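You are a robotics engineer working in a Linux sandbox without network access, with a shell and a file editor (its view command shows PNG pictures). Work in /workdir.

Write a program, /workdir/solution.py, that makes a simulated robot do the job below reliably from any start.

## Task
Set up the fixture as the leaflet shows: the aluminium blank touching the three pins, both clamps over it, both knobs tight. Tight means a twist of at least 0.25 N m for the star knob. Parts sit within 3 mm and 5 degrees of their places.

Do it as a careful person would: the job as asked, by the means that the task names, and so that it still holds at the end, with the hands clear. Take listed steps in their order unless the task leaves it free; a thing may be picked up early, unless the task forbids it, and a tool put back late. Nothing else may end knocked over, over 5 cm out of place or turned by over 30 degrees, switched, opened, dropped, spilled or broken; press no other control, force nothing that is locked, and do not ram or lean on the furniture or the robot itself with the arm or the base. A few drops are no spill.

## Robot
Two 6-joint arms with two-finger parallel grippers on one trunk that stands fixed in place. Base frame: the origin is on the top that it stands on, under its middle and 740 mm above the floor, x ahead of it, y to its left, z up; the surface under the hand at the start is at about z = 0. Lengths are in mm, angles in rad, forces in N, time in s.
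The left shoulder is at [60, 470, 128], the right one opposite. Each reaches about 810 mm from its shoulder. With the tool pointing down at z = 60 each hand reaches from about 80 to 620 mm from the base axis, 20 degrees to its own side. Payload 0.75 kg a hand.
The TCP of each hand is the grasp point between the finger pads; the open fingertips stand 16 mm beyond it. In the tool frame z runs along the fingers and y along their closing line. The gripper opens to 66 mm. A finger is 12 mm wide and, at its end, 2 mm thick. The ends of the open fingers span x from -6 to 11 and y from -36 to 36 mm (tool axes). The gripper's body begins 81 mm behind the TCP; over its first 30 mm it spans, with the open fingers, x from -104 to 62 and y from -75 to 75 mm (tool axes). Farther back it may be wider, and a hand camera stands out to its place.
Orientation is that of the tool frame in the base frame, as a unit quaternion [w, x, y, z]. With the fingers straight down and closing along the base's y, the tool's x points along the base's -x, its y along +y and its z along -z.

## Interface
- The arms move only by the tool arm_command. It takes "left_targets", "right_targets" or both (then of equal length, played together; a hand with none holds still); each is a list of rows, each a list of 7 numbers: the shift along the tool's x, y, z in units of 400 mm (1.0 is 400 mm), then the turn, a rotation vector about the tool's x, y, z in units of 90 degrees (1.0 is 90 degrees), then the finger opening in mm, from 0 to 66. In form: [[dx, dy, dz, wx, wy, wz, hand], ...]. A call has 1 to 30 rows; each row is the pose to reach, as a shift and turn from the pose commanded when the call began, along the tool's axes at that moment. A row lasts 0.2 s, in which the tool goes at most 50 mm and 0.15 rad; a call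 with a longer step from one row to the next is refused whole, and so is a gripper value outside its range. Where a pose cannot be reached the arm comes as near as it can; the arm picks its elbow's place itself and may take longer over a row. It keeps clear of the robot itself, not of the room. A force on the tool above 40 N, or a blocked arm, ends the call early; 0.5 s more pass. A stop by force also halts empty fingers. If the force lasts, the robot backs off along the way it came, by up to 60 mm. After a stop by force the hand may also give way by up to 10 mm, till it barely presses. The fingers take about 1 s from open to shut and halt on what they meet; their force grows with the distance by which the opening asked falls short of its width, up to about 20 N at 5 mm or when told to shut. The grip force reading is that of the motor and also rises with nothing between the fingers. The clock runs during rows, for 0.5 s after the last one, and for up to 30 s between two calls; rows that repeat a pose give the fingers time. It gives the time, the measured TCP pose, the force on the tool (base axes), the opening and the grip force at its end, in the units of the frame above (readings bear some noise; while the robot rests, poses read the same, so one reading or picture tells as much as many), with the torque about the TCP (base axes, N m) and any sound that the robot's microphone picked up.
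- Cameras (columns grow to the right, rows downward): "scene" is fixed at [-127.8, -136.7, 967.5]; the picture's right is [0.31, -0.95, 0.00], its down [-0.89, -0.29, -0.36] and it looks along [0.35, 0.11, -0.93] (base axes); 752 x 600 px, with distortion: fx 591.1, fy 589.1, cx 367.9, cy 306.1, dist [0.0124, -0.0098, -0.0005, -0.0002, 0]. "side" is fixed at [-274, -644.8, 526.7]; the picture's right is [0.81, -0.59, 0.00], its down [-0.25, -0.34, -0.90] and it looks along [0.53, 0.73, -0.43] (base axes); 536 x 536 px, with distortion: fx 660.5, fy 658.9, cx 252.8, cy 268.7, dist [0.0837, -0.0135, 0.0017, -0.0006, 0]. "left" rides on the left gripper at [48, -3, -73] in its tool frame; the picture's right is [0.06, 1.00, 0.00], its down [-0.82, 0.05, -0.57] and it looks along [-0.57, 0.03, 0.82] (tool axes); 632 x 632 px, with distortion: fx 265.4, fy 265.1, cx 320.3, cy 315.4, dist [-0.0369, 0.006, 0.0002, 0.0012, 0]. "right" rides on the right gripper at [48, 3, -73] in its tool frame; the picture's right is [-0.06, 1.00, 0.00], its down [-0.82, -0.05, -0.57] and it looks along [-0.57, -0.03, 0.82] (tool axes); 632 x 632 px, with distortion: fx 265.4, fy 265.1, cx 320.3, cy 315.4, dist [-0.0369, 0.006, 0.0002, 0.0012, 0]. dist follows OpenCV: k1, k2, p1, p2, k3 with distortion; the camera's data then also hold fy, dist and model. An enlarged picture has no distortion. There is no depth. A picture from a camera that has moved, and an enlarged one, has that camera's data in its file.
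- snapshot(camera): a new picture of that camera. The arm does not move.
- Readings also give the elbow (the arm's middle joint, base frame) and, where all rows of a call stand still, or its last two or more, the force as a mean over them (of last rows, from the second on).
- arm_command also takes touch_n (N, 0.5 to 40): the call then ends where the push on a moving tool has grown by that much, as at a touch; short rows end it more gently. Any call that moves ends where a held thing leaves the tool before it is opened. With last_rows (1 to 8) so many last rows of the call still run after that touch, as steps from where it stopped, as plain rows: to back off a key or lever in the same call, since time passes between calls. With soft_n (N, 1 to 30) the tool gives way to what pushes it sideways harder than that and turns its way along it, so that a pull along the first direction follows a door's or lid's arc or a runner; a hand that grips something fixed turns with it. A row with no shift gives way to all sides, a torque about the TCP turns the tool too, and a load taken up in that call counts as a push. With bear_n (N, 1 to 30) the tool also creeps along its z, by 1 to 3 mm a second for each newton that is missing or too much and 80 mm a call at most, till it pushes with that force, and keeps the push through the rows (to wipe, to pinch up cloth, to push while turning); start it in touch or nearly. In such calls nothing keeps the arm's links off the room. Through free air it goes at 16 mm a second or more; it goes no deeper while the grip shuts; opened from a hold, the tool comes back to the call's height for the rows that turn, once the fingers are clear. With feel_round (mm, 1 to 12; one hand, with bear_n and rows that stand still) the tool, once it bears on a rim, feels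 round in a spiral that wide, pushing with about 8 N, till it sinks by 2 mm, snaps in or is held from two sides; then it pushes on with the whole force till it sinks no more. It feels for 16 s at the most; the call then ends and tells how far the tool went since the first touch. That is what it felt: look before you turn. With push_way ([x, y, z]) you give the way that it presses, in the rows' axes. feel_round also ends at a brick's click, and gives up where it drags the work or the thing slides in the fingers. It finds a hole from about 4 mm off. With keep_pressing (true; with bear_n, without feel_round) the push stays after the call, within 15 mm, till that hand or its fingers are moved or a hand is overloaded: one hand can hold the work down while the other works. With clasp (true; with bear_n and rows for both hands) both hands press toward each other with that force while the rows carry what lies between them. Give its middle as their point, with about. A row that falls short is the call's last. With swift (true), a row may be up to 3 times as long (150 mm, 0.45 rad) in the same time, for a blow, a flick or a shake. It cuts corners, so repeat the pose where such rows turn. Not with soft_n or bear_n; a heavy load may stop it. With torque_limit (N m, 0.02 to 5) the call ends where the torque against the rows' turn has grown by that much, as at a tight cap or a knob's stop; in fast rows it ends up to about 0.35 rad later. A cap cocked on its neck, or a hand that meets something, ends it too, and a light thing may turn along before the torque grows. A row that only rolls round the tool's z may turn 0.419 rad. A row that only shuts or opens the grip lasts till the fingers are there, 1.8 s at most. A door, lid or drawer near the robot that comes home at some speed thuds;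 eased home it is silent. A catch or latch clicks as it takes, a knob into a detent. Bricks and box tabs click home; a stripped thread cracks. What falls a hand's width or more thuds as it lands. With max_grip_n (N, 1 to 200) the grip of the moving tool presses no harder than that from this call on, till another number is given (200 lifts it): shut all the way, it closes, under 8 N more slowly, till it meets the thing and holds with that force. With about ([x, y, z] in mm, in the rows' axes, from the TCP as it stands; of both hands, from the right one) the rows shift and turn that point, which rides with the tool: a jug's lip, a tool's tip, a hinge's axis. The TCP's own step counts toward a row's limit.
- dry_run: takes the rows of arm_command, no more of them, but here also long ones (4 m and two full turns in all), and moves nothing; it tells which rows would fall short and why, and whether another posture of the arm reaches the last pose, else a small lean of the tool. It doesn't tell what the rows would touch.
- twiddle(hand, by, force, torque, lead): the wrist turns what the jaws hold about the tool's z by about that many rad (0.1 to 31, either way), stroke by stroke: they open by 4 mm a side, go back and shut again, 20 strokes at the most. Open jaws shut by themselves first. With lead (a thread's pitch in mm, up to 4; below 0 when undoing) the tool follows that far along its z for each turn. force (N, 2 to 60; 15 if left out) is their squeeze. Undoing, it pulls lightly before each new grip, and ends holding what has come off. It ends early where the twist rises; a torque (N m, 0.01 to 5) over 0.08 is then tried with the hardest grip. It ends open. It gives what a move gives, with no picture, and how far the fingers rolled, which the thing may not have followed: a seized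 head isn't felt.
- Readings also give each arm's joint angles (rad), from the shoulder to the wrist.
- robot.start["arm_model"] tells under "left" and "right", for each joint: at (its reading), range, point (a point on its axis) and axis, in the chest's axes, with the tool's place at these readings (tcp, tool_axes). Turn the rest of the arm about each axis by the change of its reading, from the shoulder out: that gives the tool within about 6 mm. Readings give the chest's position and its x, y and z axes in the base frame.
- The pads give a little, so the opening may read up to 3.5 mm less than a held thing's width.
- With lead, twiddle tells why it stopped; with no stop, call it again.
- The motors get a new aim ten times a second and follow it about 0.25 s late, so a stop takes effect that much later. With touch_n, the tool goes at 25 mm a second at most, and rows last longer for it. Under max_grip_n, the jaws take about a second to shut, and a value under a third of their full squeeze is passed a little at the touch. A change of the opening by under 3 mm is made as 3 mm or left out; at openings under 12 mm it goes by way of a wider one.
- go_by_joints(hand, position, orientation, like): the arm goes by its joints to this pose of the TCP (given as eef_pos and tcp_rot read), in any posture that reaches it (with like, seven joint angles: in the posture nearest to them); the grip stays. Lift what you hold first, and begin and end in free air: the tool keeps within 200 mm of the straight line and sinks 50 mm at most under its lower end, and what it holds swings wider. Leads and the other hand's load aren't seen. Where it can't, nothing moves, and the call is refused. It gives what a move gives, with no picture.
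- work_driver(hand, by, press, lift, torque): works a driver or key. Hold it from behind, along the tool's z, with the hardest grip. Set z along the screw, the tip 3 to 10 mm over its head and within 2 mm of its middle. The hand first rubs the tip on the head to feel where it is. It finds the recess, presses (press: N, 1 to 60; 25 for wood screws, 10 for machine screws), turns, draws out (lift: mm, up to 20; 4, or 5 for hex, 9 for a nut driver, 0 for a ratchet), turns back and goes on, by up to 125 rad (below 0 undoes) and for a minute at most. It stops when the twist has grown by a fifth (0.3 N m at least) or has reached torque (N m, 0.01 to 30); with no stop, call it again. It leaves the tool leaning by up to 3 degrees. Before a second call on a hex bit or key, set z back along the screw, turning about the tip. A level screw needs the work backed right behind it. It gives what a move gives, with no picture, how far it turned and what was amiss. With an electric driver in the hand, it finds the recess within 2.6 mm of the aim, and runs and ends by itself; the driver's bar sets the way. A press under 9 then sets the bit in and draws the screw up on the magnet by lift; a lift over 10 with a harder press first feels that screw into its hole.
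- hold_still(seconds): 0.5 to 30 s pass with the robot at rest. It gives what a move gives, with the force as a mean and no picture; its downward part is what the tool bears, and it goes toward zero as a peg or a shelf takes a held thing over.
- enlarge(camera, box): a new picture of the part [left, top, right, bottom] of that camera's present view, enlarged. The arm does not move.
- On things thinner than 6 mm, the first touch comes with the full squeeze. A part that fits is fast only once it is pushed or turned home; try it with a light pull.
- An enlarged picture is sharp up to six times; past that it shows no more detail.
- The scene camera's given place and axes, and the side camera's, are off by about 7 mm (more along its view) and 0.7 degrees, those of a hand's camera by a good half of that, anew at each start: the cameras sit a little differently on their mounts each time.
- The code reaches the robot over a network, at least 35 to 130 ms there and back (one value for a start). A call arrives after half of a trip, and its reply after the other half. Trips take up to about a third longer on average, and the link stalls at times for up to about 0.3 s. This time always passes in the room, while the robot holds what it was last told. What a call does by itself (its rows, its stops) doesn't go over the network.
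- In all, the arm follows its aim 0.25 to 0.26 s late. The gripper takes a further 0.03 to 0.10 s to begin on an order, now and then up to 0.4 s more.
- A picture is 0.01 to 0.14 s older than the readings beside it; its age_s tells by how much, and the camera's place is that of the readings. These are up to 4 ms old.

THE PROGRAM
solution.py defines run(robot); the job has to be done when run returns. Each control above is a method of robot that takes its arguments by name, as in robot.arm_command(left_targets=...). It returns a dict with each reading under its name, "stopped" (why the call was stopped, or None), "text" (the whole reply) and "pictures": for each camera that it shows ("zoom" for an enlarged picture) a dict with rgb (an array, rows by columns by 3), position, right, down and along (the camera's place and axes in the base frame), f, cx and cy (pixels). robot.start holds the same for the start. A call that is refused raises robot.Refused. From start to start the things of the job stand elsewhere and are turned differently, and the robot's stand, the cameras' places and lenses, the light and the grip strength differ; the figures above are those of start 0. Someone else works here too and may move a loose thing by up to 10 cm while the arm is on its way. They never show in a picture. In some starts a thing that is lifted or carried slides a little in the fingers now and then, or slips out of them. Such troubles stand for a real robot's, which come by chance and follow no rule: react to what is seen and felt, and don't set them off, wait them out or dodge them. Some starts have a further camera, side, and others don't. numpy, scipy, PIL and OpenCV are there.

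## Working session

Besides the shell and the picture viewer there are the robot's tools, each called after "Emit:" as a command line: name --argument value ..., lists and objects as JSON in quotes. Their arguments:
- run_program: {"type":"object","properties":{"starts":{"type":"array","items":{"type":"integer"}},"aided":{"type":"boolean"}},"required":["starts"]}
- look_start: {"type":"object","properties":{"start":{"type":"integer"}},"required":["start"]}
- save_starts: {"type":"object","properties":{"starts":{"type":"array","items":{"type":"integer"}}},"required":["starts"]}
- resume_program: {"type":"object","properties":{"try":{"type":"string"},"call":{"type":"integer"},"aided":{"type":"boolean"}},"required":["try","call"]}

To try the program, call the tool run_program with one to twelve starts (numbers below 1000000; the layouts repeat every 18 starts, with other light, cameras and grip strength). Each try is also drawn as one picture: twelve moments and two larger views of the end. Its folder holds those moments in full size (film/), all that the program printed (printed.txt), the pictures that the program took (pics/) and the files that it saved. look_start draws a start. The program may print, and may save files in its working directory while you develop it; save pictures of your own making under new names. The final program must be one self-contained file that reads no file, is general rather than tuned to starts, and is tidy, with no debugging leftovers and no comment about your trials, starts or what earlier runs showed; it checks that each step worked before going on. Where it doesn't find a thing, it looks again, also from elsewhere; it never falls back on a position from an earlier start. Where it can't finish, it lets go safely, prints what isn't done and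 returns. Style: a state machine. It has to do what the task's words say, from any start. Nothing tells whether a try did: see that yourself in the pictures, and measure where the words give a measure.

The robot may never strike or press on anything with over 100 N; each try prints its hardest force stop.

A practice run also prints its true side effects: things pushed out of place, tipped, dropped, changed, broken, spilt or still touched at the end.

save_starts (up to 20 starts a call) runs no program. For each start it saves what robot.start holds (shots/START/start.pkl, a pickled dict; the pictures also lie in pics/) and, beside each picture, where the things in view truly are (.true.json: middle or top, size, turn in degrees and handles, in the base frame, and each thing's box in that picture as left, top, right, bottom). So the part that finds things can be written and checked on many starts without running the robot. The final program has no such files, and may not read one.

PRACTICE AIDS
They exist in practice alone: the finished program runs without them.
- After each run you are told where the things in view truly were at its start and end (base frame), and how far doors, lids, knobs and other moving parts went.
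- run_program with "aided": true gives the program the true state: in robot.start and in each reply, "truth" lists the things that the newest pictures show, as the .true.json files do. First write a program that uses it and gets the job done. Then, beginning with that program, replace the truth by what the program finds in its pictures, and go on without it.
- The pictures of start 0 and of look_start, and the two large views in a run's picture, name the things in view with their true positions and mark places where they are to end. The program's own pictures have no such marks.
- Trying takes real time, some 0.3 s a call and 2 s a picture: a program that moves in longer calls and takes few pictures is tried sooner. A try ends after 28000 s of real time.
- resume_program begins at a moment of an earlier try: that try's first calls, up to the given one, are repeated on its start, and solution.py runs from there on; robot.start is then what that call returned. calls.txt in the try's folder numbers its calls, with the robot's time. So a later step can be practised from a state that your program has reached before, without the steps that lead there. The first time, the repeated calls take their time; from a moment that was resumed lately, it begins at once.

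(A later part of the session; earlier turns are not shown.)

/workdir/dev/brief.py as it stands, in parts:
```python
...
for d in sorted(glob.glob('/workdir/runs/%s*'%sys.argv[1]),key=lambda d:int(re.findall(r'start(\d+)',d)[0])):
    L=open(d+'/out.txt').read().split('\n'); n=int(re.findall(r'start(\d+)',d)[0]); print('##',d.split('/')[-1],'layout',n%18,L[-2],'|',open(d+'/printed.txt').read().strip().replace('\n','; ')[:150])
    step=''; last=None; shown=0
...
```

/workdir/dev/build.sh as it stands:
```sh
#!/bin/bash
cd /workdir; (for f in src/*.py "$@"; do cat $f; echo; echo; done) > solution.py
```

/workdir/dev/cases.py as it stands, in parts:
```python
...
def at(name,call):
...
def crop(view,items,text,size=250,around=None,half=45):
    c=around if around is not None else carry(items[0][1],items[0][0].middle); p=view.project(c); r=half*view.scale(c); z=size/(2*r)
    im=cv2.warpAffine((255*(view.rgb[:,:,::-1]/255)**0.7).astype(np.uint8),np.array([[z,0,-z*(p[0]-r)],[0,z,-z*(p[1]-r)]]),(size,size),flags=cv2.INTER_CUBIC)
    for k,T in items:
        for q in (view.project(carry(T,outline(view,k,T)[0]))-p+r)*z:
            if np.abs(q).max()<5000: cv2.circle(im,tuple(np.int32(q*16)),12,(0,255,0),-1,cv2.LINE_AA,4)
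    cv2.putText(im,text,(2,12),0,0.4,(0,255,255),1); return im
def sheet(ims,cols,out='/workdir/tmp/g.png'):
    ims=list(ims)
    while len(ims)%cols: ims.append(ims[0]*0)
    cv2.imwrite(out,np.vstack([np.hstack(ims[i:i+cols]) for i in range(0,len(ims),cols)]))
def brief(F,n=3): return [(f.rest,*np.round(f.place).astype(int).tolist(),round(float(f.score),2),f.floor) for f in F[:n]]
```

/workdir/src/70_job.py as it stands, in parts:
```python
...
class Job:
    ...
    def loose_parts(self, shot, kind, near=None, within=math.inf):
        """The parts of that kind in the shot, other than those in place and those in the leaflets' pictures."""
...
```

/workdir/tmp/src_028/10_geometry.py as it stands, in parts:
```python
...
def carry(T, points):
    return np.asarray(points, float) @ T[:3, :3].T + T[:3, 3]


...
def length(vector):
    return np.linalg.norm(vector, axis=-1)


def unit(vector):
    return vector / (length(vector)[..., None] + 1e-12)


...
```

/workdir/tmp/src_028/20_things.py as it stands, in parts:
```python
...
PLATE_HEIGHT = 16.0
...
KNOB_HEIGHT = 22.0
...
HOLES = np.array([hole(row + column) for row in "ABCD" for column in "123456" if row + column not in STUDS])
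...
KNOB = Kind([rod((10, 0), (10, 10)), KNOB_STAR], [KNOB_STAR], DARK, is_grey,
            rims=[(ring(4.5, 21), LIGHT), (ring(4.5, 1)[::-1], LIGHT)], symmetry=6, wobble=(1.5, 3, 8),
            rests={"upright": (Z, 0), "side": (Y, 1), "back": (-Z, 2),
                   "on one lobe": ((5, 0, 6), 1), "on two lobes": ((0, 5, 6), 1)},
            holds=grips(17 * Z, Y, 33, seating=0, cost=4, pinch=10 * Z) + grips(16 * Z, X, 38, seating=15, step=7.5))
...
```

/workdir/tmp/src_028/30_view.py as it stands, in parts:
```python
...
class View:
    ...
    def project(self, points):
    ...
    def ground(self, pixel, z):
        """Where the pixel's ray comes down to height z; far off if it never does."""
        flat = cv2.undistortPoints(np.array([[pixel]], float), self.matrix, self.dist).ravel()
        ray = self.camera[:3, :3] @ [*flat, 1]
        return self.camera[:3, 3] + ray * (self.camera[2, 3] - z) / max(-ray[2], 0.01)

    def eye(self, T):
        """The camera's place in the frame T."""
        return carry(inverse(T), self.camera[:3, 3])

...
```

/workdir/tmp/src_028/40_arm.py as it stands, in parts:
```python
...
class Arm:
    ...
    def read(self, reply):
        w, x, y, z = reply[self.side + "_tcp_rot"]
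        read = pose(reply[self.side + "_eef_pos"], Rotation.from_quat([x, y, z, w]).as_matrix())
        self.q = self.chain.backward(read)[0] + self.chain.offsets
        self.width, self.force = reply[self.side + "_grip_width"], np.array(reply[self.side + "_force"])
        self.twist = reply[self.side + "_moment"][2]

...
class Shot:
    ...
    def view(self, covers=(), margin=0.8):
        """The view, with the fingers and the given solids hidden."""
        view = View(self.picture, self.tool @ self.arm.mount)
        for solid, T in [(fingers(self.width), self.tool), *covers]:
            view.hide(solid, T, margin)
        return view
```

Emit:
run_program --starts '[209,211,214,215,216]' --aided true

```text
start 209: the program ran to its end; ended at 1411 s after 860 calls; force stops 0; side effects: none; picture: runs/030_start209/film.png
truly, at the start (base frame, mm): fixture plate middle [288.0, 50.0, 32.0], turned -90.0 degrees; locating pin middle [378.0, 221.0, 19.0], turned 102.0 degrees; locating pin middle [320.0, 190.0, 19.0], turned -100.0 degrees; locating pin middle [162.0, 93.0, 19.0], turned -1.0 degrees; aluminium blank middle [417.0, 342.0, 10.0], turned -131.0 degrees; strap clamp middle [445.0, 66.0, 7.0], turned -178.0 degrees; strap clamp middle [297.0, -346.0, 7.0], turned -146.0 degrees; star knob middle [382.0, -188.0, 11.0], turned -15.0 degrees; star knob middle [449.0, -13.0, 11.0], turned -42.0 degrees; clamp rest middle [275.0, -145.0, 14.0], turned -90.0 degrees; pin rack middle [248.0, 260.0, 9.0], turned -90.0 degrees; brass thumb nut middle [328.0, 480.0, 8.0], turned -90.0 degrees; fixture leaflet middle [628.0, 25.0, 133.0], turned -90.0 degrees; flanged bush middle [248.0, 480.0, 11.0], turned -90.0 degrees;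 brass thumb nut middle [338.0, 545.0, 8.0], turned -90.0 degrees; steel roller middle [268.0, 597.0, 20.0], turned -90.0 degrees
truly, at the end (base frame, mm): fixture plate middle [288.0, 50.0, 32.0], turned -90.0 degrees; locating pin middle [333.0, 95.0, 22.0], turned 147.0 degrees; locating pin middle [303.0, 125.0, 22.0], turned 11.0 degrees; locating pin middle [333.0, 35.0, 22.0], turned 101.0 degrees; aluminium blank middle [299.0, 63.0, 26.0], turned -90.0 degrees; strap clamp middle [303.0, -14.0, 32.0], turned 0.0 degrees; strap clamp middle [254.0, 64.0, 32.0], turned -89.0 degrees; star knob middle [243.0, 65.0, 59.0], turned 86.0 degrees; star knob middle [303.0, -25.0, 59.0], turned -21.0 degrees; flanged bush middle [248.0, 480.0, 11.0], turned -90.0 degrees; steel roller middle [268.0, 561.0, 20.0], turned -90.0 degrees; brass thumb nut middle [328.0, 480.0, 8.0], turned -90.0 degrees; steel roller middle [228.0, 561.0, 20.0], turned -90.0 degrees; steel roller middle [268.0, 597.0, 20.0], turned -90.0 degrees; steel roller middle [228.0, 597.0, 20.0], turned -90.0 degrees; steel roller middle [228.0, 633.0, 20.0], turned -90.0 degrees

start 211: the program ran to its end; ended at 1347 s after 830 calls; force stops 0; side effects: none; picture: runs/030_start211/film.png
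truly, at the start (base frame, mm): fixture plate middle [288.0, -50.0, 32.0], turned -90.0 degrees; locating pin middle [164.0, 212.0, 19.0], turned 82.0 degrees; locating pin middle [422.0, 203.0, 19.0], turned -138.0 degrees; locating pin middle [403.0, 137.0, 19.0], turned 79.0 degrees; aluminium blank middle [318.0, 149.0, 10.0], turned -93.0 degrees; strap clamp middle [141.0, -80.0, 7.0], turned -161.0 degrees; strap clamp middle [450.0, -60.0, 7.0], turned -167.0 degrees; star knob middle [420.0, -367.0, 11.0], turned -49.0 degrees; star knob middle [372.0, -284.0, 11.0], turned -113.0 degrees; clamp rest middle [275.0, -245.0, 14.0], turned -90.0 degrees; pin rack middle [248.0, 160.0, 9.0], turned -90.0 degrees; fixture leaflet middle [605.0, -60.0, 133.0], turned -97.0 degrees; brass thumb nut middle [328.0, 380.0, 8.0], turned -90.0 degrees; flanged bush middle [248.0, 380.0, 11.0], turned -90.0 degrees; brass thumb nut middle [338.0, 445.0, 8.0], turned -90.0 degrees
truly, at the end (base frame, mm): fixture plate middle [288.0, -50.0, 32.0], turned -90.0 degrees; locating pin middle [333.0, -5.0, 22.0], turned -169.0 degrees; locating pin middle [303.0, 25.0, 22.0], turned -35.0 degrees; locating pin middle [333.0, -65.0, 22.0], turned 127.0 degrees; aluminium blank middle [299.0, -37.0, 26.0], turned -91.0 degrees; strap clamp middle [302.0, -114.0, 32.0], turned 0.0 degrees; strap clamp middle [254.0, -34.0, 32.0], turned -90.0 degrees; star knob middle [243.0, -35.0, 59.0], turned 110.0 degrees; star knob middle [345.0, -98.0, 30.0], turned -115.0 degrees; steel roller middle [268.0, 461.0, 20.0], turned -90.0 degrees; steel roller middle [268.0, 497.0, 20.0], turned -90.0 degrees; steel roller middle [228.0, 461.0, 20.0], turned -90.0 degrees; steel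 roller middle [228.0, 497.0, 20.0], turned -90.0 degrees; steel roller middle [268.0, 533.0, 20.0], turned -90.0 degrees; steel roller middle [228.0, 533.0, 20.0], turned -90.0 degrees; brass thumb nut middle [338.0, 445.0, 8.0], turned -90.0 degrees
Not done: knob tight on B6 (the plate or the part was not found)

start 214: the program ran to its end; ended at 1271 s after 827 calls; force stops 0; side effects: none; picture: runs/030_start214/film.png
truly, at the start (base frame, mm): fixture plate middle [288.0, 100.0, 32.0], turned -90.0 degrees; locating pin middle [494.0, 396.0, 19.0], turned -98.0 degrees; locating pin middle [217.0, 426.0, 19.0], turned 108.0 degrees; locating pin middle [120.0, 137.0, 19.0], turned 12.0 degrees; aluminium blank middle [380.0, 337.0, 10.0], turned -177.0 degrees; strap clamp middle [426.0, 157.0, 7.0], turned -166.0 degrees; strap clamp middle [322.0, -100.0, 15.0], turned -48.0 degrees; star knob middle [402.0, 5.0, 11.0], turned -174.0 degrees; star knob middle [130.0, -7.0, 11.0], turned -159.0 degrees; pin rack middle [248.0, 310.0, 9.0], turned -90.0 degrees; flanged bush middle [248.0, 530.0, 11.0], turned -90.0 degrees; brass thumb nut middle [328.0, 530.0, 8.0], turned -90.0 degrees; clamp rest middle [332.0, -121.0, 14.0], turned -112.0 degrees; brass thumb nut middle [338.0, 595.0, 8.0], turned -90.0 degrees; steel roller middle [268.0, 611.0, 20.0], turned -90.0 degrees; steel roller middle [228.0, 611.0, 20.0], turned -90.0 degrees
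truly, at the end (base frame, mm): fixture plate middle [288.0, 100.0, 32.0], turned -90.0 degrees; locating pin middle [333.0, 145.0, 22.0], turned -56.0 degrees; locating pin middle [333.0, 85.0, 22.0], turned -57.0 degrees; locating pin middle [303.0, 175.0, 22.0], turned 101.0 degrees; aluminium blank middle [299.0, 113.0, 26.0], turned -90.0 degrees; strap clamp middle [254.0, 115.0, 32.0], turned -90.0 degrees; strap clamp middle [303.0, 35.0, 32.0], turned 0.0 degrees; star knob middle [243.0, 115.0, 59.0], turned -161.0 degrees; star knob middle [303.0, 25.0, 59.0], turned -61.0 degrees; flanged bush middle [248.0, 530.0, 11.0], turned -90.0 degrees; brass thumb nut middle [328.0, 530.0, 8.0], turned -90.0 degrees; steel roller middle [268.0, 611.0, 20.0], turned -90.0 degrees; steel roller middle [228.0, 611.0, 20.0], turned -90.0 degrees; brass thumb nut middle [338.0, 595.0, 8.0], turned -90.0 degrees; steel roller middle [268.0, 647.0, 20.0], turned -90.0 degrees; steel roller middle [228.0, 647.0, 20.0], turned -90.0 degrees

start 215: the program ran to its end; ended at 991 s after 630 calls; force stops 0; side effects: none; picture: runs/030_start215/film.png
truly, at the start (base frame, mm): fixture plate middle [288.0, -50.0, 32.0], turned -90.0 degrees; locating pin middle [162.0, 184.0, 19.0], turned -141.0 degrees; locating pin middle [116.0, -58.0, 19.0], turned 74.0 degrees; locating pin middle [451.0, -89.0, 19.0], turned -87.0 degrees; aluminium blank middle [367.0, 172.0, 10.0], turned 118.0 degrees; strap clamp middle [146.0, -130.0, 7.0], turned 107.0 degrees; strap clamp middle [400.0, -295.0, 7.0], turned 82.0 degrees; star knob middle [361.0, -200.0, 11.0], turned -55.0 degrees; star knob middle [58.0, -281.0, 11.0], turned -156.0 degrees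; brass thumb nut middle [338.0, 445.0, 8.0], turned -90.0 degrees; brass thumb nut middle [338.0, 510.0, 8.0], turned -90.0 degrees; steel roller middle [268.0, 461.0, 20.0], turned -90.0 degrees; steel roller middle [268.0, 497.0, 20.0], turned -90.0 degrees; brass thumb nut middle [328.0, 380.0, 8.0], turned -90.0 degrees; steel roller middle [268.0, 533.0, 20.0], turned -90.0 degrees; steel roller middle [268.0, 569.0, 20.0], turned -90.0 degrees
truly, at the end (base frame, mm): fixture plate middle [288.0, -50.0, 32.0], turned -90.0 degrees; locating pin middle [303.0, 25.0, 22.0], turned -55.0 degrees; locating pin middle [333.0, -5.0, 22.0], turned 58.0 degrees; locating pin middle [333.0, -65.0, 22.0], turned 118.0 degrees; aluminium blank middle [299.0, -37.0, 26.0], turned -90.0 degrees; strap clamp middle [304.0, -113.0, 32.0], turned -1.0 degrees; strap clamp middle [254.0, -34.0, 32.0], turned -90.0 degrees; star knob middle [243.0, -35.0, 59.0], turned 116.0 degrees; star knob middle [303.0, -125.0, 59.0], turned -98.0 degrees; steel roller middle [268.0, 461.0, 20.0], turned -90.0 degrees; steel roller middle [268.0, 497.0, 20.0], turned -90.0 degrees; steel roller middle [228.0, 461.0, 20.0], turned -90.0 degrees; steel roller middle [228.0, 497.0, 20.0], turned -90.0 degrees; steel roller middle [268.0, 533.0, 20.0], turned -90.0 degrees; steel roller middle [228.0, 533.0, 20.0], turned -90.0 degrees; brass thumb nut middle [338.0, 445.0, 8.0], turned -90.0 degrees

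start 216: the program ran to its end; ended at 1029 s after 663 calls; force stops 0; side effects: none; picture: runs/030_start216/film.png
truly, at the start (base frame, mm): fixture plate middle [238.0, 61.0, 32.0], turned -34.0 degrees; locating pin middle [200.0, 271.0, 19.0], turned 104.0 degrees; locating pin middle [485.0, 237.0, 19.0], turned 165.0 degrees; locating pin middle [440.0, 218.0, 19.0], turned 159.0 degrees; aluminium blank middle [423.0, 89.0, 10.0], turned -107.0 degrees; strap clamp middle [402.0, -211.0, 7.0], turned 86.0 degrees; strap clamp middle [128.0, -132.0, 7.0], turned -67.0 degrees; star knob middle [453.0, -90.0, 11.0], turned -30.0 degrees; star knob middle [320.0, -271.0, 11.0], turned 33.0 degrees; clamp rest middle [275.0, -145.0, 14.0], turned -90.0 degrees; pin rack middle [248.0, 260.0, 9.0], turned -90.0 degrees; fixture leaflet middle [608.0, 18.0, 133.0], turned -90.0 degrees; brass thumb nut middle [328.0, 480.0, 8.0], turned -90.0 degrees; flanged bush middle [248.0, 480.0, 11.0], turned -90.0 degrees
truly, at the end (base frame, mm): fixture plate middle [238.0, 61.0, 32.0], turned -34.0 degrees; locating pin middle [184.0, 115.0, 22.0], turned -68.0 degrees; locating pin middle [226.0, 124.0, 22.0], turned -90.0 degrees; locating pin middle [276.0, 90.0, 22.0], turned -115.0 degrees; aluminium blank middle [233.0, 78.0, 26.0], turned 146.0 degrees; strap clamp middle [207.0, 42.0, 32.0], turned -33.0 degrees; strap clamp middle [299.0, 38.0, 32.0], turned 56.0 degrees; star knob middle [201.0, 32.0, 59.0], turned -91.0 degrees; star knob middle [309.0, 32.0, 59.0], turned 163.0 degrees; flanged bush middle [248.0, 480.0, 11.0], turned -90.0 degrees; steel roller middle [268.0, 561.0, 20.0], turned -90.0 degrees; brass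 thumb nut middle [328.0, 480.0, 8.0], turned -90.0 degrees; steel roller middle [228.0, 561.0, 20.0], turned -90.0 degrees; brass thumb nut middle [338.0, 545.0, 8.0], turned -90.0 degrees; roller board middle [248.0, 615.0, 8.0], turned -90.0 degrees; steel roller middle [268.0, 669.0, 20.0], turned -90.0 degrees
```

```bash
cd /workdir && awk '/DROPPED/{n++} n>=2' runs/030_start211/out.txt | grep -E '==|!!|parts knob \[\(|plan' | grep -vE 'NEXT|CALIB|== LOCATE' | cut -c1-170 | head -50
```

```text
[534] !! DROPPED at (45, 52) [347.6 -92.8  44.6]
[534] == RECOVER knob tight on B6 right t=809
[541]  parts knob [('on two lobes', 355, -98, 35, 0.58, 16.0), ('on two lobes', 355, -97, 35, 0.46, 16.0)]
[545]  parts knob [('side', 359, -100, 33, 0.59, 16.0)]
[575]  parts knob [('on one lobe', 344, -122, 35, 0.51, 16.0), ('on one lobe', 347, -37, 35, 0.48, 16.0), ('upright', 347, 24, 32, 0.43, 16.0)]
[579]  parts knob [('on one lobe', 267, 8, 35, 0.73, 16.0), ('on two lobes', 358, -93, 38, 0.56, 16.0), ('on two lobes', 356, -98, 35, 0.46, 16.0), ('upright', 341, -132,
[579] == GRASP knob tight on B6 right t=883
[581]  plan left relay w 38 o 47 c 0 tilt 18 at [269.4  12.7  44.2] q [ 1.1  0.4  1.7  0.   0.8 -1.7] effort 10.5
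[586] !! Trouble the part is not where it was
[586] == RECOVER knob tight on B6 left t=900
[593]  parts knob [('on one lobe', 340, -116, 35, 0.57, 16.0)]
[598]  parts knob [('on one lobe', 273, -8, 54, 0.73, 35.0), ('on two lobes', 356, -93, 43, 0.52, 16.0), ('on two lobes', 356, -98, 35, 0.47, 16.0), ('upright', 341, -131
[598] == GRASP knob tight on B6 right t=923
[599]  plan right direct w 38 o 60 c 0 tilt 27 at [271.2  -4.9  65.5] q [ 1.3  0.6  1.3 -0.6  1.3  1. ] effort 3.2
[602] !! Trouble the part is not where it was
[602] == RECOVER knob tight on B6 right t=930
[608]  parts knob [('on one lobe', 343, 24, 35, 0.63, 16.0)]
[608] == GRASP knob tight on B6 right t=936
[610]  plan left relay w 38 o 60 c 0 tilt 19 at [348.8  23.1  44.3] q [ 0.9  0.7  1.1 -0.3  1.4 -0.1] effort 5.3
[614] !! Trouble the part is not where it was
[614] == RECOVER knob tight on B6 left t=950
[620] == SURVEY knob tight on B6 left t=957
[638]  parts knob [('upright', 155, 421, 16, 0.44, 0.0)]
[647]  parts knob [('side', 344, -123, 33, 0.56, 16.0), ('on one lobe', 348, -37, 35, 0.45, 16.0), ('upright', 341, 25, 32, 0.41, 16.0)]
[651]  parts knob [('on two lobes', 357, -92, 36, 0.52, 16.0), ('upright', 342, -132, 32, 0.42, 16.0), ('on two lobes', 357, -98, 35, 0.41, 16.0)]
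[655]  parts knob [('on two lobes', 358, -98, 35, 0.49, 16.0), ('on one lobe', 357, -95, 35, 0.47, 16.0), ('on two lobes', 272, 2, 54, 0.4, 35.0)]
[655] == SURVEY knob tight on B6 right t=1018
[681]  parts knob [('on two lobes', 369, -92, 19, 0.74, 0.0), ('on two lobes', 254, 43, 22, 0.42, 0.0)]
[681]  parts knob [('on two lobes', 347, 42, 19, 0.76, 0.0)]
[690]  parts knob [('on two lobes', 271, -3, 54, 0.52, 35.0), ('on two lobes', 275, -92, 54, 0.44, 35.0)]
[694]  parts knob [('on one lobe', 345, 44, 22, 0.62, 0.0)]
[708]  parts knob [('on two lobes', 344, 43, 21, 0.67, 0.0)]
[708] == GRASP knob tight on B6 right t=1126
[710]  plan left relay w 33 o 42 c 4 tilt 14 at [345.8  45.2  31. ] q [ 0.9  0.7  1.3 -0.2  1.3 -2.6] effort 5.2
[715]  parts knob [('side', 333, 41, 19, 0.41, 0.0)]
[715] !! Trouble the part is not where it was
[715] == RECOVER knob tight on B6 left t=1143
[721]  parts knob [('on one lobe', 346, -37, 35, 0.41, 16.0)]
[721] == SURVEY knob tight on B6 left t=1152
[739]  parts knob [('on one lobe', 160, 435, 19, 0.44, 0.0)]
[739]  parts knob [('on two lobes', 535, 497, 19, 0.54, 0.0)]
[739]  parts knob [('side', 253, 382, 17, 0.43, 0.0)]
[756]  parts knob [('on one lobe', 334, -113, 54, 0.56, 35.0)]
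[760]  parts knob [('on one lobe', 273, -4, 54, 0.77, 35.0), ('on two lobes', 357, -98, 35, 0.61, 16.0), ('on one lobe', 365, -99, 35, 0.43, 16.0), ('on two lobes', 342, 
[760] == GRASP knob tight on B6 right t=1218
[761]  plan right direct w 38 o 60 c 0 tilt 33 at [264.5  -6.7  63.7] q [ 1.4  0.5  1.5 -0.7  1.1 -2.1] effort 3.9
[765] !! Trouble the part is not where it was
[765] == RECOVER knob tight on B6 right t=1231
[771] == SURVEY knob tight on B6 right t=1239
[798]  parts knob [('on one lobe', 253, 368, 19, 0.46, 0.0)]
```

```bash
cd /workdir && cat > tmp/k4.py <<'E'
exec(open('/workdir/dev/cases.py').read())
ims=[]
for a in sys.argv[1:]:
    name,call=a.split(':'); J,s,v=at(name,int(call)); view=s.view()
    f=J.loose_parts(s,KNOB,v['near'],v['within'])[0]
    mouth=carry(f.pose,KNOB_HEIGHT*Z*(f.rest!='back'))
    print(a,brief([f]),'hole %.1f'%length(carry(J.rig.plate,HOLES)-view.ground(view.project(mouth),PLATE_HEIGHT)).min(),'facing %.2f'%unit(view.eye(f.pose))[2])
    ims.append(crop(view,[(KNOB,f.pose)],a,size=300,half=55))
sheet(ims,5)
E
python3 tmp/k4.py 030_211:541 030_211:545 030_211:579 030_211:598 030_211:608 030_211:760 030_211:708 029_209:353 024_17:493 024_12:488
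```

```text
030_211:541 [('on two lobes', 355, -98, 35, 0.58, 16.0)] hole 24.8 facing 0.59
030_211:545 [('side', 359, -100, 33, 0.59, 16.0)] hole 28.4 facing -0.05
030_211:579 [('on one lobe', 267, 8, 35, 0.73, 16.0)] hole 4.0 facing 0.51
030_211:598 [('on one lobe', 273, -8, 54, 0.73, 35.0)] hole 3.7 facing 0.52
030_211:608 [('on one lobe', 343, 24, 35, 0.63, 16.0)] hole 21.7 facing 0.44
030_211:760 [('on one lobe', 273, -4, 54, 0.77, 35.0)] hole 5.5 facing 0.56
030_211:708 [('on two lobes', 344, 43, 21, 0.67, 0.0)] hole 47.4 facing 0.09
029_209:353 [('on two lobes', 359, 1, 35, 0.7, 16.0)] hole 25.4 facing 0.72
024_17:493 [('on two lobes', 303, -51, 53, 0.7, 35.0)] hole 14.6 facing 0.69
024_12:488 [('upright', 358, -78, 17, 0.85, 0.0)] hole 45.7 facing 0.89
```

View /workdir/tmp/g.png

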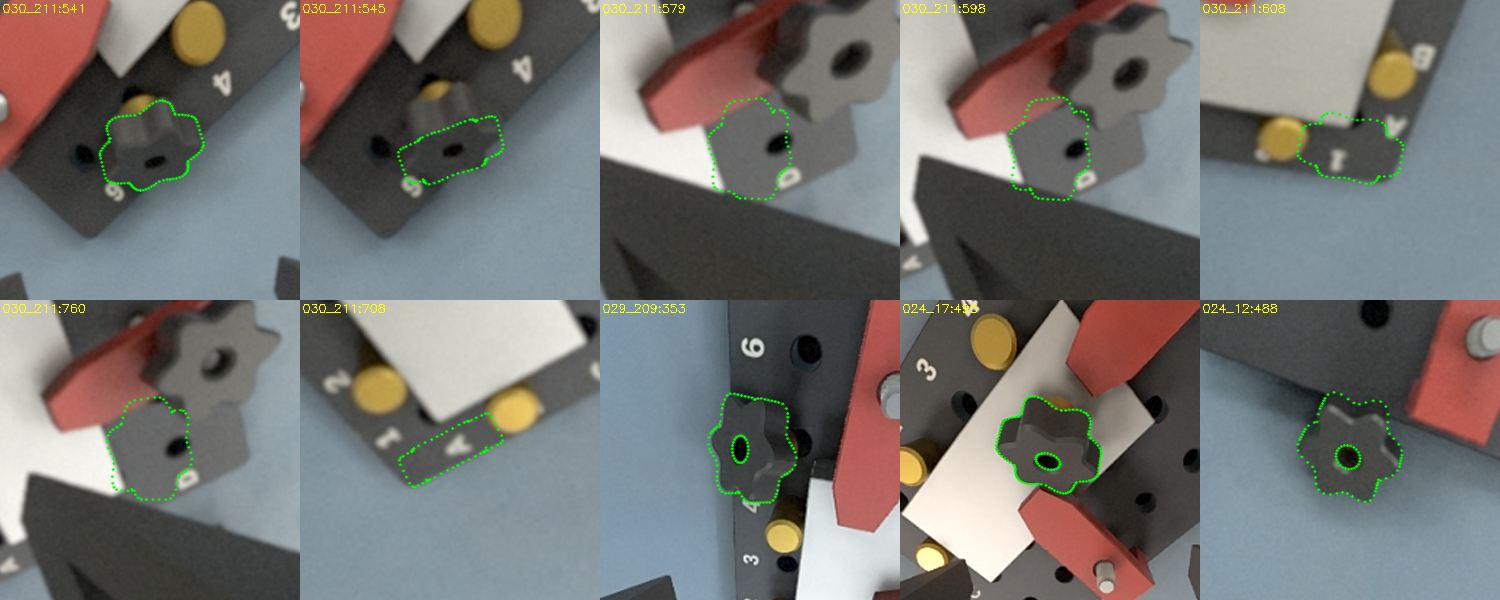

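```bash
cd /workdir && dev/build.sh dev/trace.py && rm -rf tmp/src_031 && cp -r src tmp/src_031 && cat > dev/judge.py <<'E'
# python3 dev/judge.py 0NN : troubles and self-reports of the runs of a batch
import sys,glob,re
for d in sorted(glob.glob('/workdir/runs/%s_start*'%sys.argv[1]),key=lambda d:int(d.split('start')[1])):
    L=open(d+'/out.txt').read().split('\n'); tw=[]; cur=0
    for l in L:
        if '== TIGHTEN' in l: tw.append(0)
        m=re.search(r'roll 0.07 .* twist (\S+)',l)
        if m and tw: tw[-1]=max(tw[-1],float(m.group(1)))
    print(d.split('/')[-1],'twist',tw,'relays',sum('== RELAY' in l for l in L),open(d+'/printed.txt').read()[:200].replace('\n','; '))
    st=''
    for l in L:
        if '== ' in l: st=l.split('== ')[1][:24]
        if '!!' in l or 'Traceback' in l: print('    ',st,'|',l[:100])
E
python3 dev/judge.py 028 | head -12; df -h /workdir | tail -1
```

```text
028_start80 twist [0.53, 0.7] relays 8 
     SEAT pin in A2 left t=10 | [63] !! Stopped stopped in row 9 (left hand): the held thing left the tool; the commanded pose is no
     GRASP pin in A2 left t=1 | [117] !! Trouble the part is not where it was
     SEAT pin in B1 left t=51 | [319] !! Stopped stopped in row 6 (left hand): the held thing left the tool; the commanded pose is n
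     GRASP pin in B1 left t=6 | [423] !! Stopped stopped in row 4 (left hand): the held thing left the tool; the commanded pose is n
028_start200 twist [0.62, 0.61] relays 1 
     GRASP blank against the  | [243] !! Stopped stopped in row 4 (left hand): the held thing left the tool; the commanded pose is n
028_start201 twist [0.68, 0.56] relays 1 
028_start202 twist [0.5, 0.62] relays 0 
028_start203 twist [0.62, 0.6] relays 0 
028_start204 twist [0.47, 0.64] relays 0 
028_start205 twist [0.68, 0.62] relays 4 
/dev/vda        252G   15G   68G  18% /
```

Emit:
run_program --starts '[301,302,303,304,305,306,307,308,309,310]'

```text
start 301: the program ran to its end; ended at 841 s after 547 calls; force stops 0; side effects: none; picture: runs/031_start301/film.png
truly, at the start (base frame, mm): fixture plate middle [288.0, -50.0, 32.0], turned -90.0 degrees; locating pin middle [164.0, 212.0, 19.0], turned 82.0 degrees; locating pin middle [422.0, 203.0, 19.0], turned -138.0 degrees; locating pin middle [403.0, 137.0, 19.0], turned 79.0 degrees; aluminium blank middle [318.0, 149.0, 10.0], turned -93.0 degrees; strap clamp middle [141.0, -80.0, 7.0], turned -161.0 degrees; strap clamp middle [450.0, -60.0, 7.0], turned -167.0 degrees; star knob middle [420.0, -367.0, 11.0], turned -49.0 degrees; star knob middle [372.0, -284.0, 11.0], turned -113.0 degrees; pin rack middle [248.0, 160.0, 9.0], turned -90.0 degrees; clamp rest middle [275.0, -245.0, 14.0], turned -90.0 degrees; brass thumb nut middle [328.0, 380.0, 8.0], turned -90.0 degrees; fixture leaflet middle [605.0, -60.0, 133.0], turned -97.0 degrees; flanged bush middle [248.0, 380.0, 11.0], turned -90.0 degrees; brass thumb nut middle [338.0, 445.0, 8.0], turned -90.0 degrees; steel roller middle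 [268.0, 461.0, 20.0], turned -90.0 degrees
truly, at the end (base frame, mm): fixture plate middle [288.0, -50.0, 32.0], turned -90.0 degrees; locating pin middle [333.0, -65.0, 22.0], turned -170.0 degrees; locating pin middle [303.0, 25.0, 22.0], turned -36.0 degrees; locating pin middle [333.0, -5.0, 22.0], turned 180.0 degrees; aluminium blank middle [299.0, -37.0, 26.0], turned -90.0 degrees; strap clamp middle [303.0, -113.0, 32.0], turned -1.0 degrees; strap clamp middle [254.0, -34.0, 32.0], turned -90.0 degrees; star knob middle [243.0, -35.0, 59.0], turned 21.0 degrees; star knob middle [303.0, -125.0, 59.0], turned -165.0 degrees; steel roller middle [268.0, 461.0, 20.0], turned -90.0 degrees; steel roller middle [268.0, 497.0, 20.0], turned -90.0 degrees; steel roller middle [228.0, 461.0, 20.0], turned -90.0 degrees; steel roller middle [228.0, 497.0, 20.0], turned -90.0 degrees; steel roller middle [268.0, 533.0, 20.0], turned -90.0 degrees; steel roller middle [228.0, 533.0, 20.0], turned -90.0 degrees; steel roller middle [268.0, 569.0, 20.0], turned -90.0 degrees

start 302: the program ran to its end; ended at 1029 s after 648 calls; force stops 0; side effects: none; picture: runs/031_start302/film.png
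truly, at the start (base frame, mm): fixture plate middle [207.0, -54.0, 32.0], turned 79.0 degrees; locating pin middle [185.0, 179.0, 19.0], turned -155.0 degrees; locating pin middle [76.0, -49.0, 19.0], turned -167.0 degrees; locating pin middle [466.0, 49.0, 19.0], turned -106.0 degrees; aluminium blank middle [104.0, 235.0, 10.0], turned 92.0 degrees; strap clamp middle [330.0, -350.0, 7.0], turned 170.0 degrees; strap clamp middle [416.0, -436.0, 7.0], turned -171.0 degrees; star knob middle [394.0, 17.0, 11.0], turned -18.0 degrees; star knob middle [466.0, -281.0, 11.0], turned 93.0 degrees; brass thumb nut middle [338.0, 445.0, 8.0], turned -90.0 degrees; brass thumb nut middle [338.0, 510.0, 8.0], turned -90.0 degrees; steel roller middle [268.0, 461.0, 20.0], turned -90.0 degrees; steel roller middle [268.0, 497.0, 20.0], turned -90.0 degrees; brass thumb nut middle [328.0, 380.0, 8.0], turned -90.0 degrees; steel roller middle [268.0, 533.0, 20.0], turned -90.0 degrees; clamp rest middle [363.0, -262.0, 14.0], turned -99.0 degrees
truly, at the end (base frame, mm): fixture plate middle [207.0, -54.0, 32.0], turned 79.0 degrees; locating pin middle [178.0, -125.0, 22.0], turned 110.0 degrees; locating pin middle [165.0, -31.0, 22.0], turned -22.0 degrees; locating pin middle [154.0, -90.0, 22.0], turned -108.0 degrees; aluminium blank middle [193.0, -65.0, 26.0], turned 79.0 degrees; strap clamp middle [204.0, 12.0, 32.0], turned 169.0 degrees; strap clamp middle [238.0, -75.0, 32.0], turned 79.0 degrees; star knob middle [248.0, -77.0, 59.0], turned -144.0 degrees; star knob middle [206.0, 23.0, 59.0], turned 134.0 degrees; steel roller middle [268.0, 461.0, 20.0], turned -90.0 degrees; steel roller middle [268.0, 497.0, 20.0], turned -90.0 degrees; steel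 roller middle [228.0, 461.0, 20.0], turned -90.0 degrees; steel roller middle [228.0, 497.0, 20.0], turned -90.0 degrees; steel roller middle [268.0, 533.0, 20.0], turned -90.0 degrees; steel roller middle [228.0, 533.0, 20.0], turned -90.0 degrees; steel roller middle [268.0, 569.0, 20.0], turned -90.0 degrees

start 303: the program ran to its end; ended at 938 s after 601 calls; force stops 0; side effects: none; picture: runs/031_start303/film.png
truly, at the start (base frame, mm): fixture plate middle [288.0, 50.0, 32.0], turned -90.0 degrees; locating pin middle [433.0, 195.0, 19.0], turned -91.0 degrees; locating pin middle [144.0, 231.0, 19.0], turned -130.0 degrees; locating pin middle [206.0, 378.0, 19.0], turned 34.0 degrees; aluminium blank middle [348.0, 296.0, 10.0], turned 107.0 degrees; strap clamp middle [432.0, 68.0, 7.0], turned 141.0 degrees; strap clamp middle [315.0, -246.0, 7.0], turned -34.0 degrees; star knob middle [443.0, -31.0, 11.0], turned -58.0 degrees; star knob middle [167.0, -149.0, 11.0], turned -165.0 degrees; clamp rest middle [275.0, -145.0, 14.0], turned -90.0 degrees; pin rack middle [248.0, 260.0, 9.0], turned -90.0 degrees; fixture leaflet middle [609.0, 10.0, 133.0], turned -92.0 degrees; brass thumb nut middle [328.0, 480.0, 8.0], turned -90.0 degrees; flanged bush middle [248.0, 480.0, 11.0], turned -90.0 degrees; brass thumb nut middle [338.0, 545.0, 8.0], turned -90.0 degrees
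truly, at the end (base frame, mm): fixture plate middle [288.0, 50.0, 32.0], turned -90.0 degrees; locating pin middle [333.0, 95.0, 22.0], turned 12.0 degrees; locating pin middle [303.0, 125.0, 22.0], turned -34.0 degrees; locating pin middle [333.0, 35.0, 22.0], turned -123.0 degrees; aluminium blank middle [299.0, 63.0, 26.0], turned -90.0 degrees; strap clamp middle [255.0, 64.0, 32.0], turned -90.0 degrees; strap clamp middle [303.0, -13.0, 32.0], turned 0.0 degrees; star knob middle [243.0, 65.0, 59.0], turned -55.0 degrees; star knob middle [303.0, -25.0, 59.0], turned 136.0 degrees; flanged bush middle [248.0, 480.0, 11.0], turned -90.0 degrees; brass thumb nut middle [328.0, 480.0, 8.0], turned -90.0 degrees; steel roller middle [268.0, 561.0, 20.0], turned -90.0 degrees; steel roller middle [228.0, 561.0, 20.0], turned -90.0 degrees; brass thumb nut middle [338.0, 545.0, 8.0], turned -90.0 degrees; steel roller middle [268.0, 597.0, 20.0], turned -90.0 degrees; steel roller middle [228.0, 597.0, 20.0], turned -90.0 degrees

start 304: the program ran to its end; ended at 903 s after 585 calls; force stops 0; side effects: none; picture: runs/031_start304/film.png
truly, at the start (base frame, mm): fixture plate middle [288.0, 100.0, 32.0], turned -90.0 degrees; locating pin middle [494.0, 396.0, 19.0], turned -98.0 degrees; locating pin middle [217.0, 426.0, 19.0], turned 108.0 degrees; locating pin middle [120.0, 137.0, 19.0], turned 12.0 degrees; aluminium blank middle [380.0, 337.0, 10.0], turned -177.0 degrees; strap clamp middle [426.0, 157.0, 7.0], turned -166.0 degrees; strap clamp middle [322.0, -100.0, 15.0], turned -48.0 degrees; star knob middle [402.0, 5.0, 11.0], turned -174.0 degrees; star knob middle [130.0, -7.0, 11.0], turned -159.0 degrees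; pin rack middle [248.0, 310.0, 9.0], turned -90.0 degrees; flanged bush middle [248.0, 530.0, 11.0], turned -90.0 degrees; brass thumb nut middle [328.0, 530.0, 8.0], turned -90.0 degrees; clamp rest middle [332.0, -121.0, 14.0], turned -112.0 degrees; steel roller middle [268.0, 611.0, 20.0], turned -90.0 degrees; steel roller middle [228.0, 611.0, 20.0], turned -90.0 degrees; brass thumb nut middle [338.0, 595.0, 8.0], turned -90.0 degrees
truly, at the end (base frame, mm): fixture plate middle [288.0, 100.0, 32.0], turned -90.0 degrees; locating pin middle [333.0, 85.0, 22.0], turned -152.0 degrees; locating pin middle [333.0, 145.0, 22.0], turned 8.0 degrees; locating pin middle [303.0, 175.0, 22.0], turned 110.0 degrees; aluminium blank middle [299.0, 113.0, 26.0], turned -90.0 degrees; strap clamp middle [255.0, 115.0, 32.0], turned -91.0 degrees; strap clamp middle [302.0, 36.0, 32.0], turned -1.0 degrees; star knob middle [303.0, 25.0, 59.0], turned -131.0 degrees; star knob middle [243.0, 115.0, 59.0], turned 22.0 degrees; flanged bush middle [248.0, 530.0, 11.0], turned -90.0 degrees; brass thumb nut middle [328.0, 530.0, 8.0], turned -90.0 degrees; steel roller middle [268.0, 611.0, 20.0], turned -90.0 degrees; steel roller middle [228.0, 611.0, 20.0], turned -90.0 degrees; brass thumb nut middle [338.0, 595.0, 8.0], turned -90.0 degrees; steel roller middle [268.0, 647.0, 20.0], turned -90.0 degrees; steel roller middle [228.0, 647.0, 20.0], turned -90.0 degrees

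start 305: the program ran to its end; ended at 869 s after 568 calls; force stops 0; side effects: none; picture: runs/031_start305/film.png
truly, at the start (base frame, mm): fixture plate middle [288.0, -50.0, 32.0], turned -90.0 degrees; locating pin middle [162.0, 184.0, 19.0], turned -141.0 degrees; locating pin middle [116.0, -58.0, 19.0], turned 74.0 degrees; locating pin middle [451.0, -89.0, 19.0], turned -87.0 degrees; aluminium blank middle [367.0, 172.0, 10.0], turned 118.0 degrees; strap clamp middle [146.0, -130.0, 7.0], turned 107.0 degrees; strap clamp middle [400.0, -295.0, 7.0], turned 82.0 degrees; star knob middle [361.0, -200.0, 11.0], turned -55.0 degrees; star knob middle [58.0, -281.0, 11.0], turned -156.0 degrees; brass thumb nut middle [338.0, 445.0, 8.0], turned -90.0 degrees; brass thumb nut middle [338.0, 510.0, 8.0], turned -90.0 degrees; steel roller middle [268.0, 461.0, 20.0], turned -90.0 degrees; brass thumb nut middle [328.0, 380.0, 8.0], turned -90.0 degrees; steel roller middle [268.0, 497.0, 20.0], turned -90.0 degrees; steel roller middle [268.0, 533.0, 20.0], turned -90.0 degrees; steel roller middle [268.0, 569.0, 20.0], turned -90.0 degrees
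truly, at the end (base frame, mm): fixture plate middle [288.0, -50.0, 32.0], turned -90.0 degrees; locating pin middle [303.0, 25.0, 22.0], turned -34.0 degrees; locating pin middle [333.0, -65.0, 22.0], turned -12.0 degrees; locating pin middle [333.0, -5.0, 22.0], turned 173.0 degrees; aluminium blank middle [299.0, -37.0, 26.0], turned -90.0 degrees; strap clamp middle [304.0, -113.0, 32.0], turned 0.0 degrees; strap clamp middle [254.0, -34.0, 32.0], turned -89.0 degrees; star knob middle [243.0, -35.0, 59.0], turned 15.0 degrees; star knob middle [303.0, -125.0, 59.0], turned -20.0 degrees; steel roller middle [268.0, 461.0, 20.0], turned -90.0 degrees; steel roller middle [268.0, 497.0, 20.0], turned -90.0 degrees; steel roller middle [228.0, 461.0, 20.0], turned -90.0 degrees; steel roller middle [228.0, 497.0, 20.0], turned -90.0 degrees; steel roller middle [268.0, 533.0, 20.0], turned -90.0 degrees; steel roller middle [228.0, 533.0, 20.0], turned -90.0 degrees; brass thumb nut middle [338.0, 445.0, 8.0], turned -90.0 degrees

start 306: the program ran to its end; ended at 925 s after 602 calls; force stops 0; side effects: none; picture: runs/031_start306/film.png
truly, at the start (base frame, mm): fixture plate middle [238.0, 61.0, 32.0], turned -34.0 degrees; locating pin middle [200.0, 271.0, 19.0], turned 104.0 degrees; locating pin middle [485.0, 238.0, 19.0], turned 165.0 degrees; locating pin middle [440.0, 218.0, 19.0], turned 159.0 degrees; aluminium blank middle [423.0, 89.0, 10.0], turned -107.0 degrees; strap clamp middle [402.0, -211.0, 7.0], turned 86.0 degrees; strap clamp middle [128.0, -132.0, 7.0], turned -67.0 degrees; star knob middle [453.0, -90.0, 11.0], turned -30.0 degrees; star knob middle [320.0, -271.0, 11.0], turned 33.0 degrees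; clamp rest middle [275.0, -145.0, 14.0], turned -90.0 degrees; pin rack middle [248.0, 260.0, 9.0], turned -90.0 degrees; fixture leaflet middle [608.0, 19.0, 133.0], turned -90.0 degrees; brass thumb nut middle [328.0, 480.0, 8.0], turned -90.0 degrees
truly, at the end (base frame, mm): fixture plate middle [238.0, 61.0, 32.0], turned -34.0 degrees; locating pin middle [184.0, 115.0, 22.0], turned -68.0 degrees; locating pin middle [276.0, 90.0, 22.0], turned -130.0 degrees; locating pin middle [226.0, 124.0, 22.0], turned -45.0 degrees; aluminium blank middle [233.0, 78.0, 26.0], turned 146.0 degrees; strap clamp middle [206.0, 40.0, 32.0], turned -34.0 degrees; strap clamp middle [300.0, 37.0, 32.0], turned 56.0 degrees; star knob middle [309.0, 32.0, 59.0], turned -52.0 degrees; star knob middle [200.0, 32.0, 59.0], turned 105.0 degrees; flanged bush middle [248.0, 480.0, 11.0], turned -90.0 degrees; steel roller middle [268.0, 561.0, 20.0], turned -90.0 degrees; brass thumb nut middle [328.0, 480.0, 8.0], turned -90.0 degrees; steel roller middle [228.0, 561.0, 20.0], turned -90.0 degrees; brass thumb nut middle [338.0, 545.0, 8.0], turned -90.0 degrees; steel roller middle [268.0, 597.0, 20.0], turned -90.0 degrees; steel roller middle [228.0, 597.0, 20.0], turned -90.0 degrees

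start 307: the program ran to its end; ended at 1004 s after 642 calls; force stops 0; side effects: none; picture: runs/031_start307/film.png
truly, at the start (base frame, mm): fixture plate middle [238.0, 50.0, 32.0], turned -90.0 degrees; locating pin middle [121.0, 142.0, 19.0], turned -77.0 degrees; locating pin middle [383.0, 184.0, 19.0], turned 31.0 degrees; locating pin middle [254.0, 272.0, 19.0], turned 102.0 degrees; aluminium blank middle [357.0, 336.0, 10.0], turned 129.0 degrees; strap clamp middle [361.0, -160.0, 7.0], turned 88.0 degrees; strap clamp middle [84.0, 44.0, 7.0], turned 134.0 degrees; star knob middle [414.0, -56.0, 11.0], turned -101.0 degrees; star knob middle [328.0, -104.0, 11.0], turned 167.0 degrees; clamp rest middle [225.0, -145.0, 14.0], turned -90.0 degrees; brass thumb nut middle [278.0, 480.0, 8.0], turned -90.0 degrees; brass thumb nut middle [288.0, 545.0, 8.0], turned -90.0 degrees; fixture leaflet middle [561.0, 124.0, 133.0], turned -86.0 degrees; pin rack middle [198.0, 260.0, 9.0], turned -90.0 degrees; flanged bush middle [198.0, 480.0, 11.0], turned -90.0 degrees; brass thumb nut middle [288.0, 610.0, 8.0], turned -90.0 degrees
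truly, at the end (base frame, mm): fixture plate middle [238.0, 50.0, 32.0], turned -90.0 degrees; locating pin middle [253.0, 125.0, 22.0], turned 24.0 degrees; locating pin middle [283.0, 35.0, 22.0], turned 96.0 degrees; locating pin middle [283.0, 95.0, 22.0], turned 146.0 degrees; aluminium blank middle [249.0, 63.0, 26.0], turned -90.0 degrees; strap clamp middle [204.0, 66.0, 32.0], turned -90.0 degrees; strap clamp middle [253.0, -14.0, 32.0], turned 0.0 degrees; star knob middle [253.0, -25.0, 59.0], turned 43.0 degrees; star knob middle [193.0, 65.0, 59.0], turned 142.0 degrees; brass thumb nut middle [278.0, 480.0, 8.0], turned -90.0 degrees; flanged bush middle [198.0, 480.0, 11.0], turned -90.0 degrees; brass thumb nut middle [288.0, 545.0, 8.0], turned -90.0 degrees; steel roller middle [218.0, 561.0, 20.0], turned -90.0 degrees; steel roller middle [178.0, 561.0, 20.0], turned -90.0 degrees; steel roller middle [218.0, 597.0, 20.0], turned -90.0 degrees; brass thumb nut middle [288.0, 610.0, 8.0], turned -90.0 degrees

start 308: the program ran to its end; ended at 1017 s after 657 calls; force stops 0; side effects: none; picture: runs/031_start308/film.png
truly, at the start (base frame, mm): fixture plate middle [370.0, -39.0, 32.0], turned 104.0 degrees; locating pin middle [172.0, 156.0, 19.0], turned 101.0 degrees; locating pin middle [132.0, 25.0, 19.0], turned -175.0 degrees; locating pin middle [118.0, 244.0, 19.0], turned 41.0 degrees; aluminium blank middle [341.0, 185.0, 10.0], turned 76.0 degrees; strap clamp middle [122.0, -92.0, 7.0], turned -177.0 degrees; strap clamp middle [87.0, -173.0, 7.0], turned 68.0 degrees; star knob middle [221.0, -49.0, 11.0], turned -100.0 degrees; star knob middle [405.0, -383.0, 11.0], turned 38.0 degrees;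 pin rack middle [248.0, 160.0, 9.0], turned -90.0 degrees; clamp rest middle [275.0, -245.0, 14.0], turned -90.0 degrees; fixture leaflet middle [601.0, 31.0, 133.0], turned -96.0 degrees; flanged bush middle [248.0, 380.0, 11.0], turned -90.0 degrees; brass thumb nut middle [328.0, 380.0, 8.0], turned -90.0 degrees
truly, at the end (base frame, mm): fixture plate middle [370.0, -39.0, 32.0], turned 104.0 degrees; locating pin middle [374.0, -116.0, 22.0], turned -42.0 degrees; locating pin middle [322.0, -35.0, 22.0], turned -117.0 degrees; locating pin middle [337.0, -94.0, 22.0], turned 151.0 degrees; aluminium blank middle [362.0, -55.0, 26.0], turned 104.0 degrees; strap clamp middle [407.0, -45.0, 32.0], turned 104.0 degrees; strap clamp middle [339.0, 19.0, 32.0], turned -166.0 degrees; star knob middle [417.0, -42.0, 59.0], turned -148.0 degrees; star knob middle [337.0, 30.0, 59.0], turned 3.0 degrees; steel roller middle [268.0, 461.0, 20.0], turned -90.0 degrees; steel roller middle [268.0, 497.0, 20.0], turned -90.0 degrees; steel roller middle [228.0, 461.0, 20.0], turned -90.0 degrees; steel roller middle [228.0, 497.0, 20.0], turned -90.0 degrees; brass thumb nut middle [338.0, 445.0, 8.0], turned -90.0 degrees; brass thumb nut middle [338.0, 510.0, 8.0], turned -90.0 degrees; roller board middle [248.0, 515.0, 8.0], turned -90.0 degrees

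start 309: the program ran to its end; ended at 939 s after 621 calls; force stops 0; side effects: none; picture: runs/031_start309/film.png
truly, at the start (base frame, mm): fixture plate middle [243.0, -62.0, 32.0], turned -174.0 degrees; locating pin middle [297.0, 112.0, 19.0], turned -20.0 degrees; locating pin middle [192.0, 145.0, 19.0], turned -39.0 degrees; locating pin middle [309.0, 54.0, 19.0], turned -157.0 degrees; aluminium blank middle [397.0, 159.0, 10.0], turned 77.0 degrees; strap clamp middle [361.0, -275.0, 7.0], turned 68.0 degrees; strap clamp middle [154.0, -223.0, 12.0], turned 77.0 degrees; star knob middle [432.0, -95.0, 11.0], turned 104.0 degrees; star knob middle [441.0, -211.0, 11.0], turned -84.0 degrees; fixture leaflet middle [591.0, -137.0, 133.0], turned -86.0 degrees; pin rack middle [248.0, 160.0, 9.0], turned -90.0 degrees; clamp rest middle [201.0, -233.0, 14.0], turned -116.0 degrees; brass thumb nut middle [328.0, 380.0, 8.0], turned -90.0 degrees; flanged bush middle [248.0, 380.0, 11.0], turned -90.0 degrees; brass thumb nut middle [338.0, 445.0, 8.0], turned -90.0 degrees
truly, at the end (base frame, mm): fixture plate middle [243.0, -62.0, 32.0], turned -174.0 degrees; locating pin middle [292.0, -102.0, 22.0], turned 93.0 degrees; locating pin middle [233.0, -109.0, 22.0], turned -95.0 degrees; locating pin middle [319.0, -69.0, 22.0], turned 119.0 degrees; aluminium blank middle [257.0, -72.0, 26.0], turned -174.0 degrees; strap clamp middle [255.0, -26.0, 32.0], turned -174.0 degrees; strap clamp middle [181.0, -83.0, 32.0], turned -84.0 degrees; star knob middle [253.0, -16.0, 59.0], turned -55.0 degrees; star knob middle [170.0, -85.0, 59.0], turned -148.0 degrees; steel roller middle [268.0, 461.0, 20.0], turned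 -90.0 degrees; steel roller middle [268.0, 497.0, 20.0], turned -90.0 degrees; steel roller middle [228.0, 461.0, 20.0], turned -90.0 degrees; steel roller middle [228.0, 497.0, 20.0], turned -90.0 degrees; steel roller middle [268.0, 533.0, 20.0], turned -90.0 degrees; steel roller middle [228.0, 533.0, 20.0], turned -90.0 degrees; steel roller middle [268.0, 569.0, 20.0], turned -90.0 degrees

start 310: the program ran to its end; ended at 899 s after 584 calls; force stops 0; side effects: none; picture: runs/031_start310/film.png
truly, at the start (base frame, mm): fixture plate middle [317.0, -2.0, 32.0], turned -19.0 degrees; locating pin middle [148.0, 183.0, 19.0], turned 11.0 degrees; locating pin middle [150.0, -9.0, 19.0], turned -97.0 degrees; locating pin middle [134.0, 108.0, 19.0], turned -15.0 degrees; aluminium blank middle [368.0, 261.0, 10.0], turned -130.0 degrees; strap clamp middle [123.0, -86.0, 7.0], turned -162.0 degrees; strap clamp middle [185.0, -353.0, 7.0], turned 164.0 degrees; star knob middle [302.0, -292.0, 11.0], turned 158.0 degrees; star knob middle [394.0, -162.0, 11.0], turned -80.0 degrees; clamp rest middle [275.0, -195.0, 14.0], turned -90.0 degrees; pin rack middle [248.0, 210.0, 9.0], turned -90.0 degrees; fixture leaflet middle [571.0, -7.0, 133.0], turned -87.0 degrees
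truly, at the end (base frame, mm): fixture plate middle [317.0, -2.0, 32.0], turned -19.0 degrees; locating pin middle [251.0, 36.0, 22.0], turned -135.0 degrees; locating pin middle [289.0, 56.0, 22.0], turned -120.0 degrees; locating pin middle [346.0, 36.0, 22.0], turned 55.0 degrees; aluminium blank middle [308.0, 13.0, 26.0], turned -19.0 degrees; strap clamp middle [382.0, -9.0, 32.0], turned 71.0 degrees; strap clamp middle [292.0, -28.0, 32.0], turned -19.0 degrees; star knob middle [288.0, -40.0, 59.0], turned -32.0 degrees; star knob middle [393.0, -12.0, 59.0], turned -152.0 degrees; steel roller middle [268.0, 511.0, 20.0], turned -90.0 degrees; steel roller middle [228.0, 511.0, 20.0], turned -90.0 degrees; steel roller middle [268.0, 547.0, 20.0], turned -90.0 degrees; flanged bush middle [248.0, 430.0, 11.0], turned -90.0 degrees; steel roller middle [228.0, 547.0, 20.0], turned -90.0 degrees; brass thumb nut middle [338.0, 495.0, 8.0], turned -90.0 degrees; brass thumb nut middle [328.0, 430.0, 8.0], turned -90.0 degrees
```

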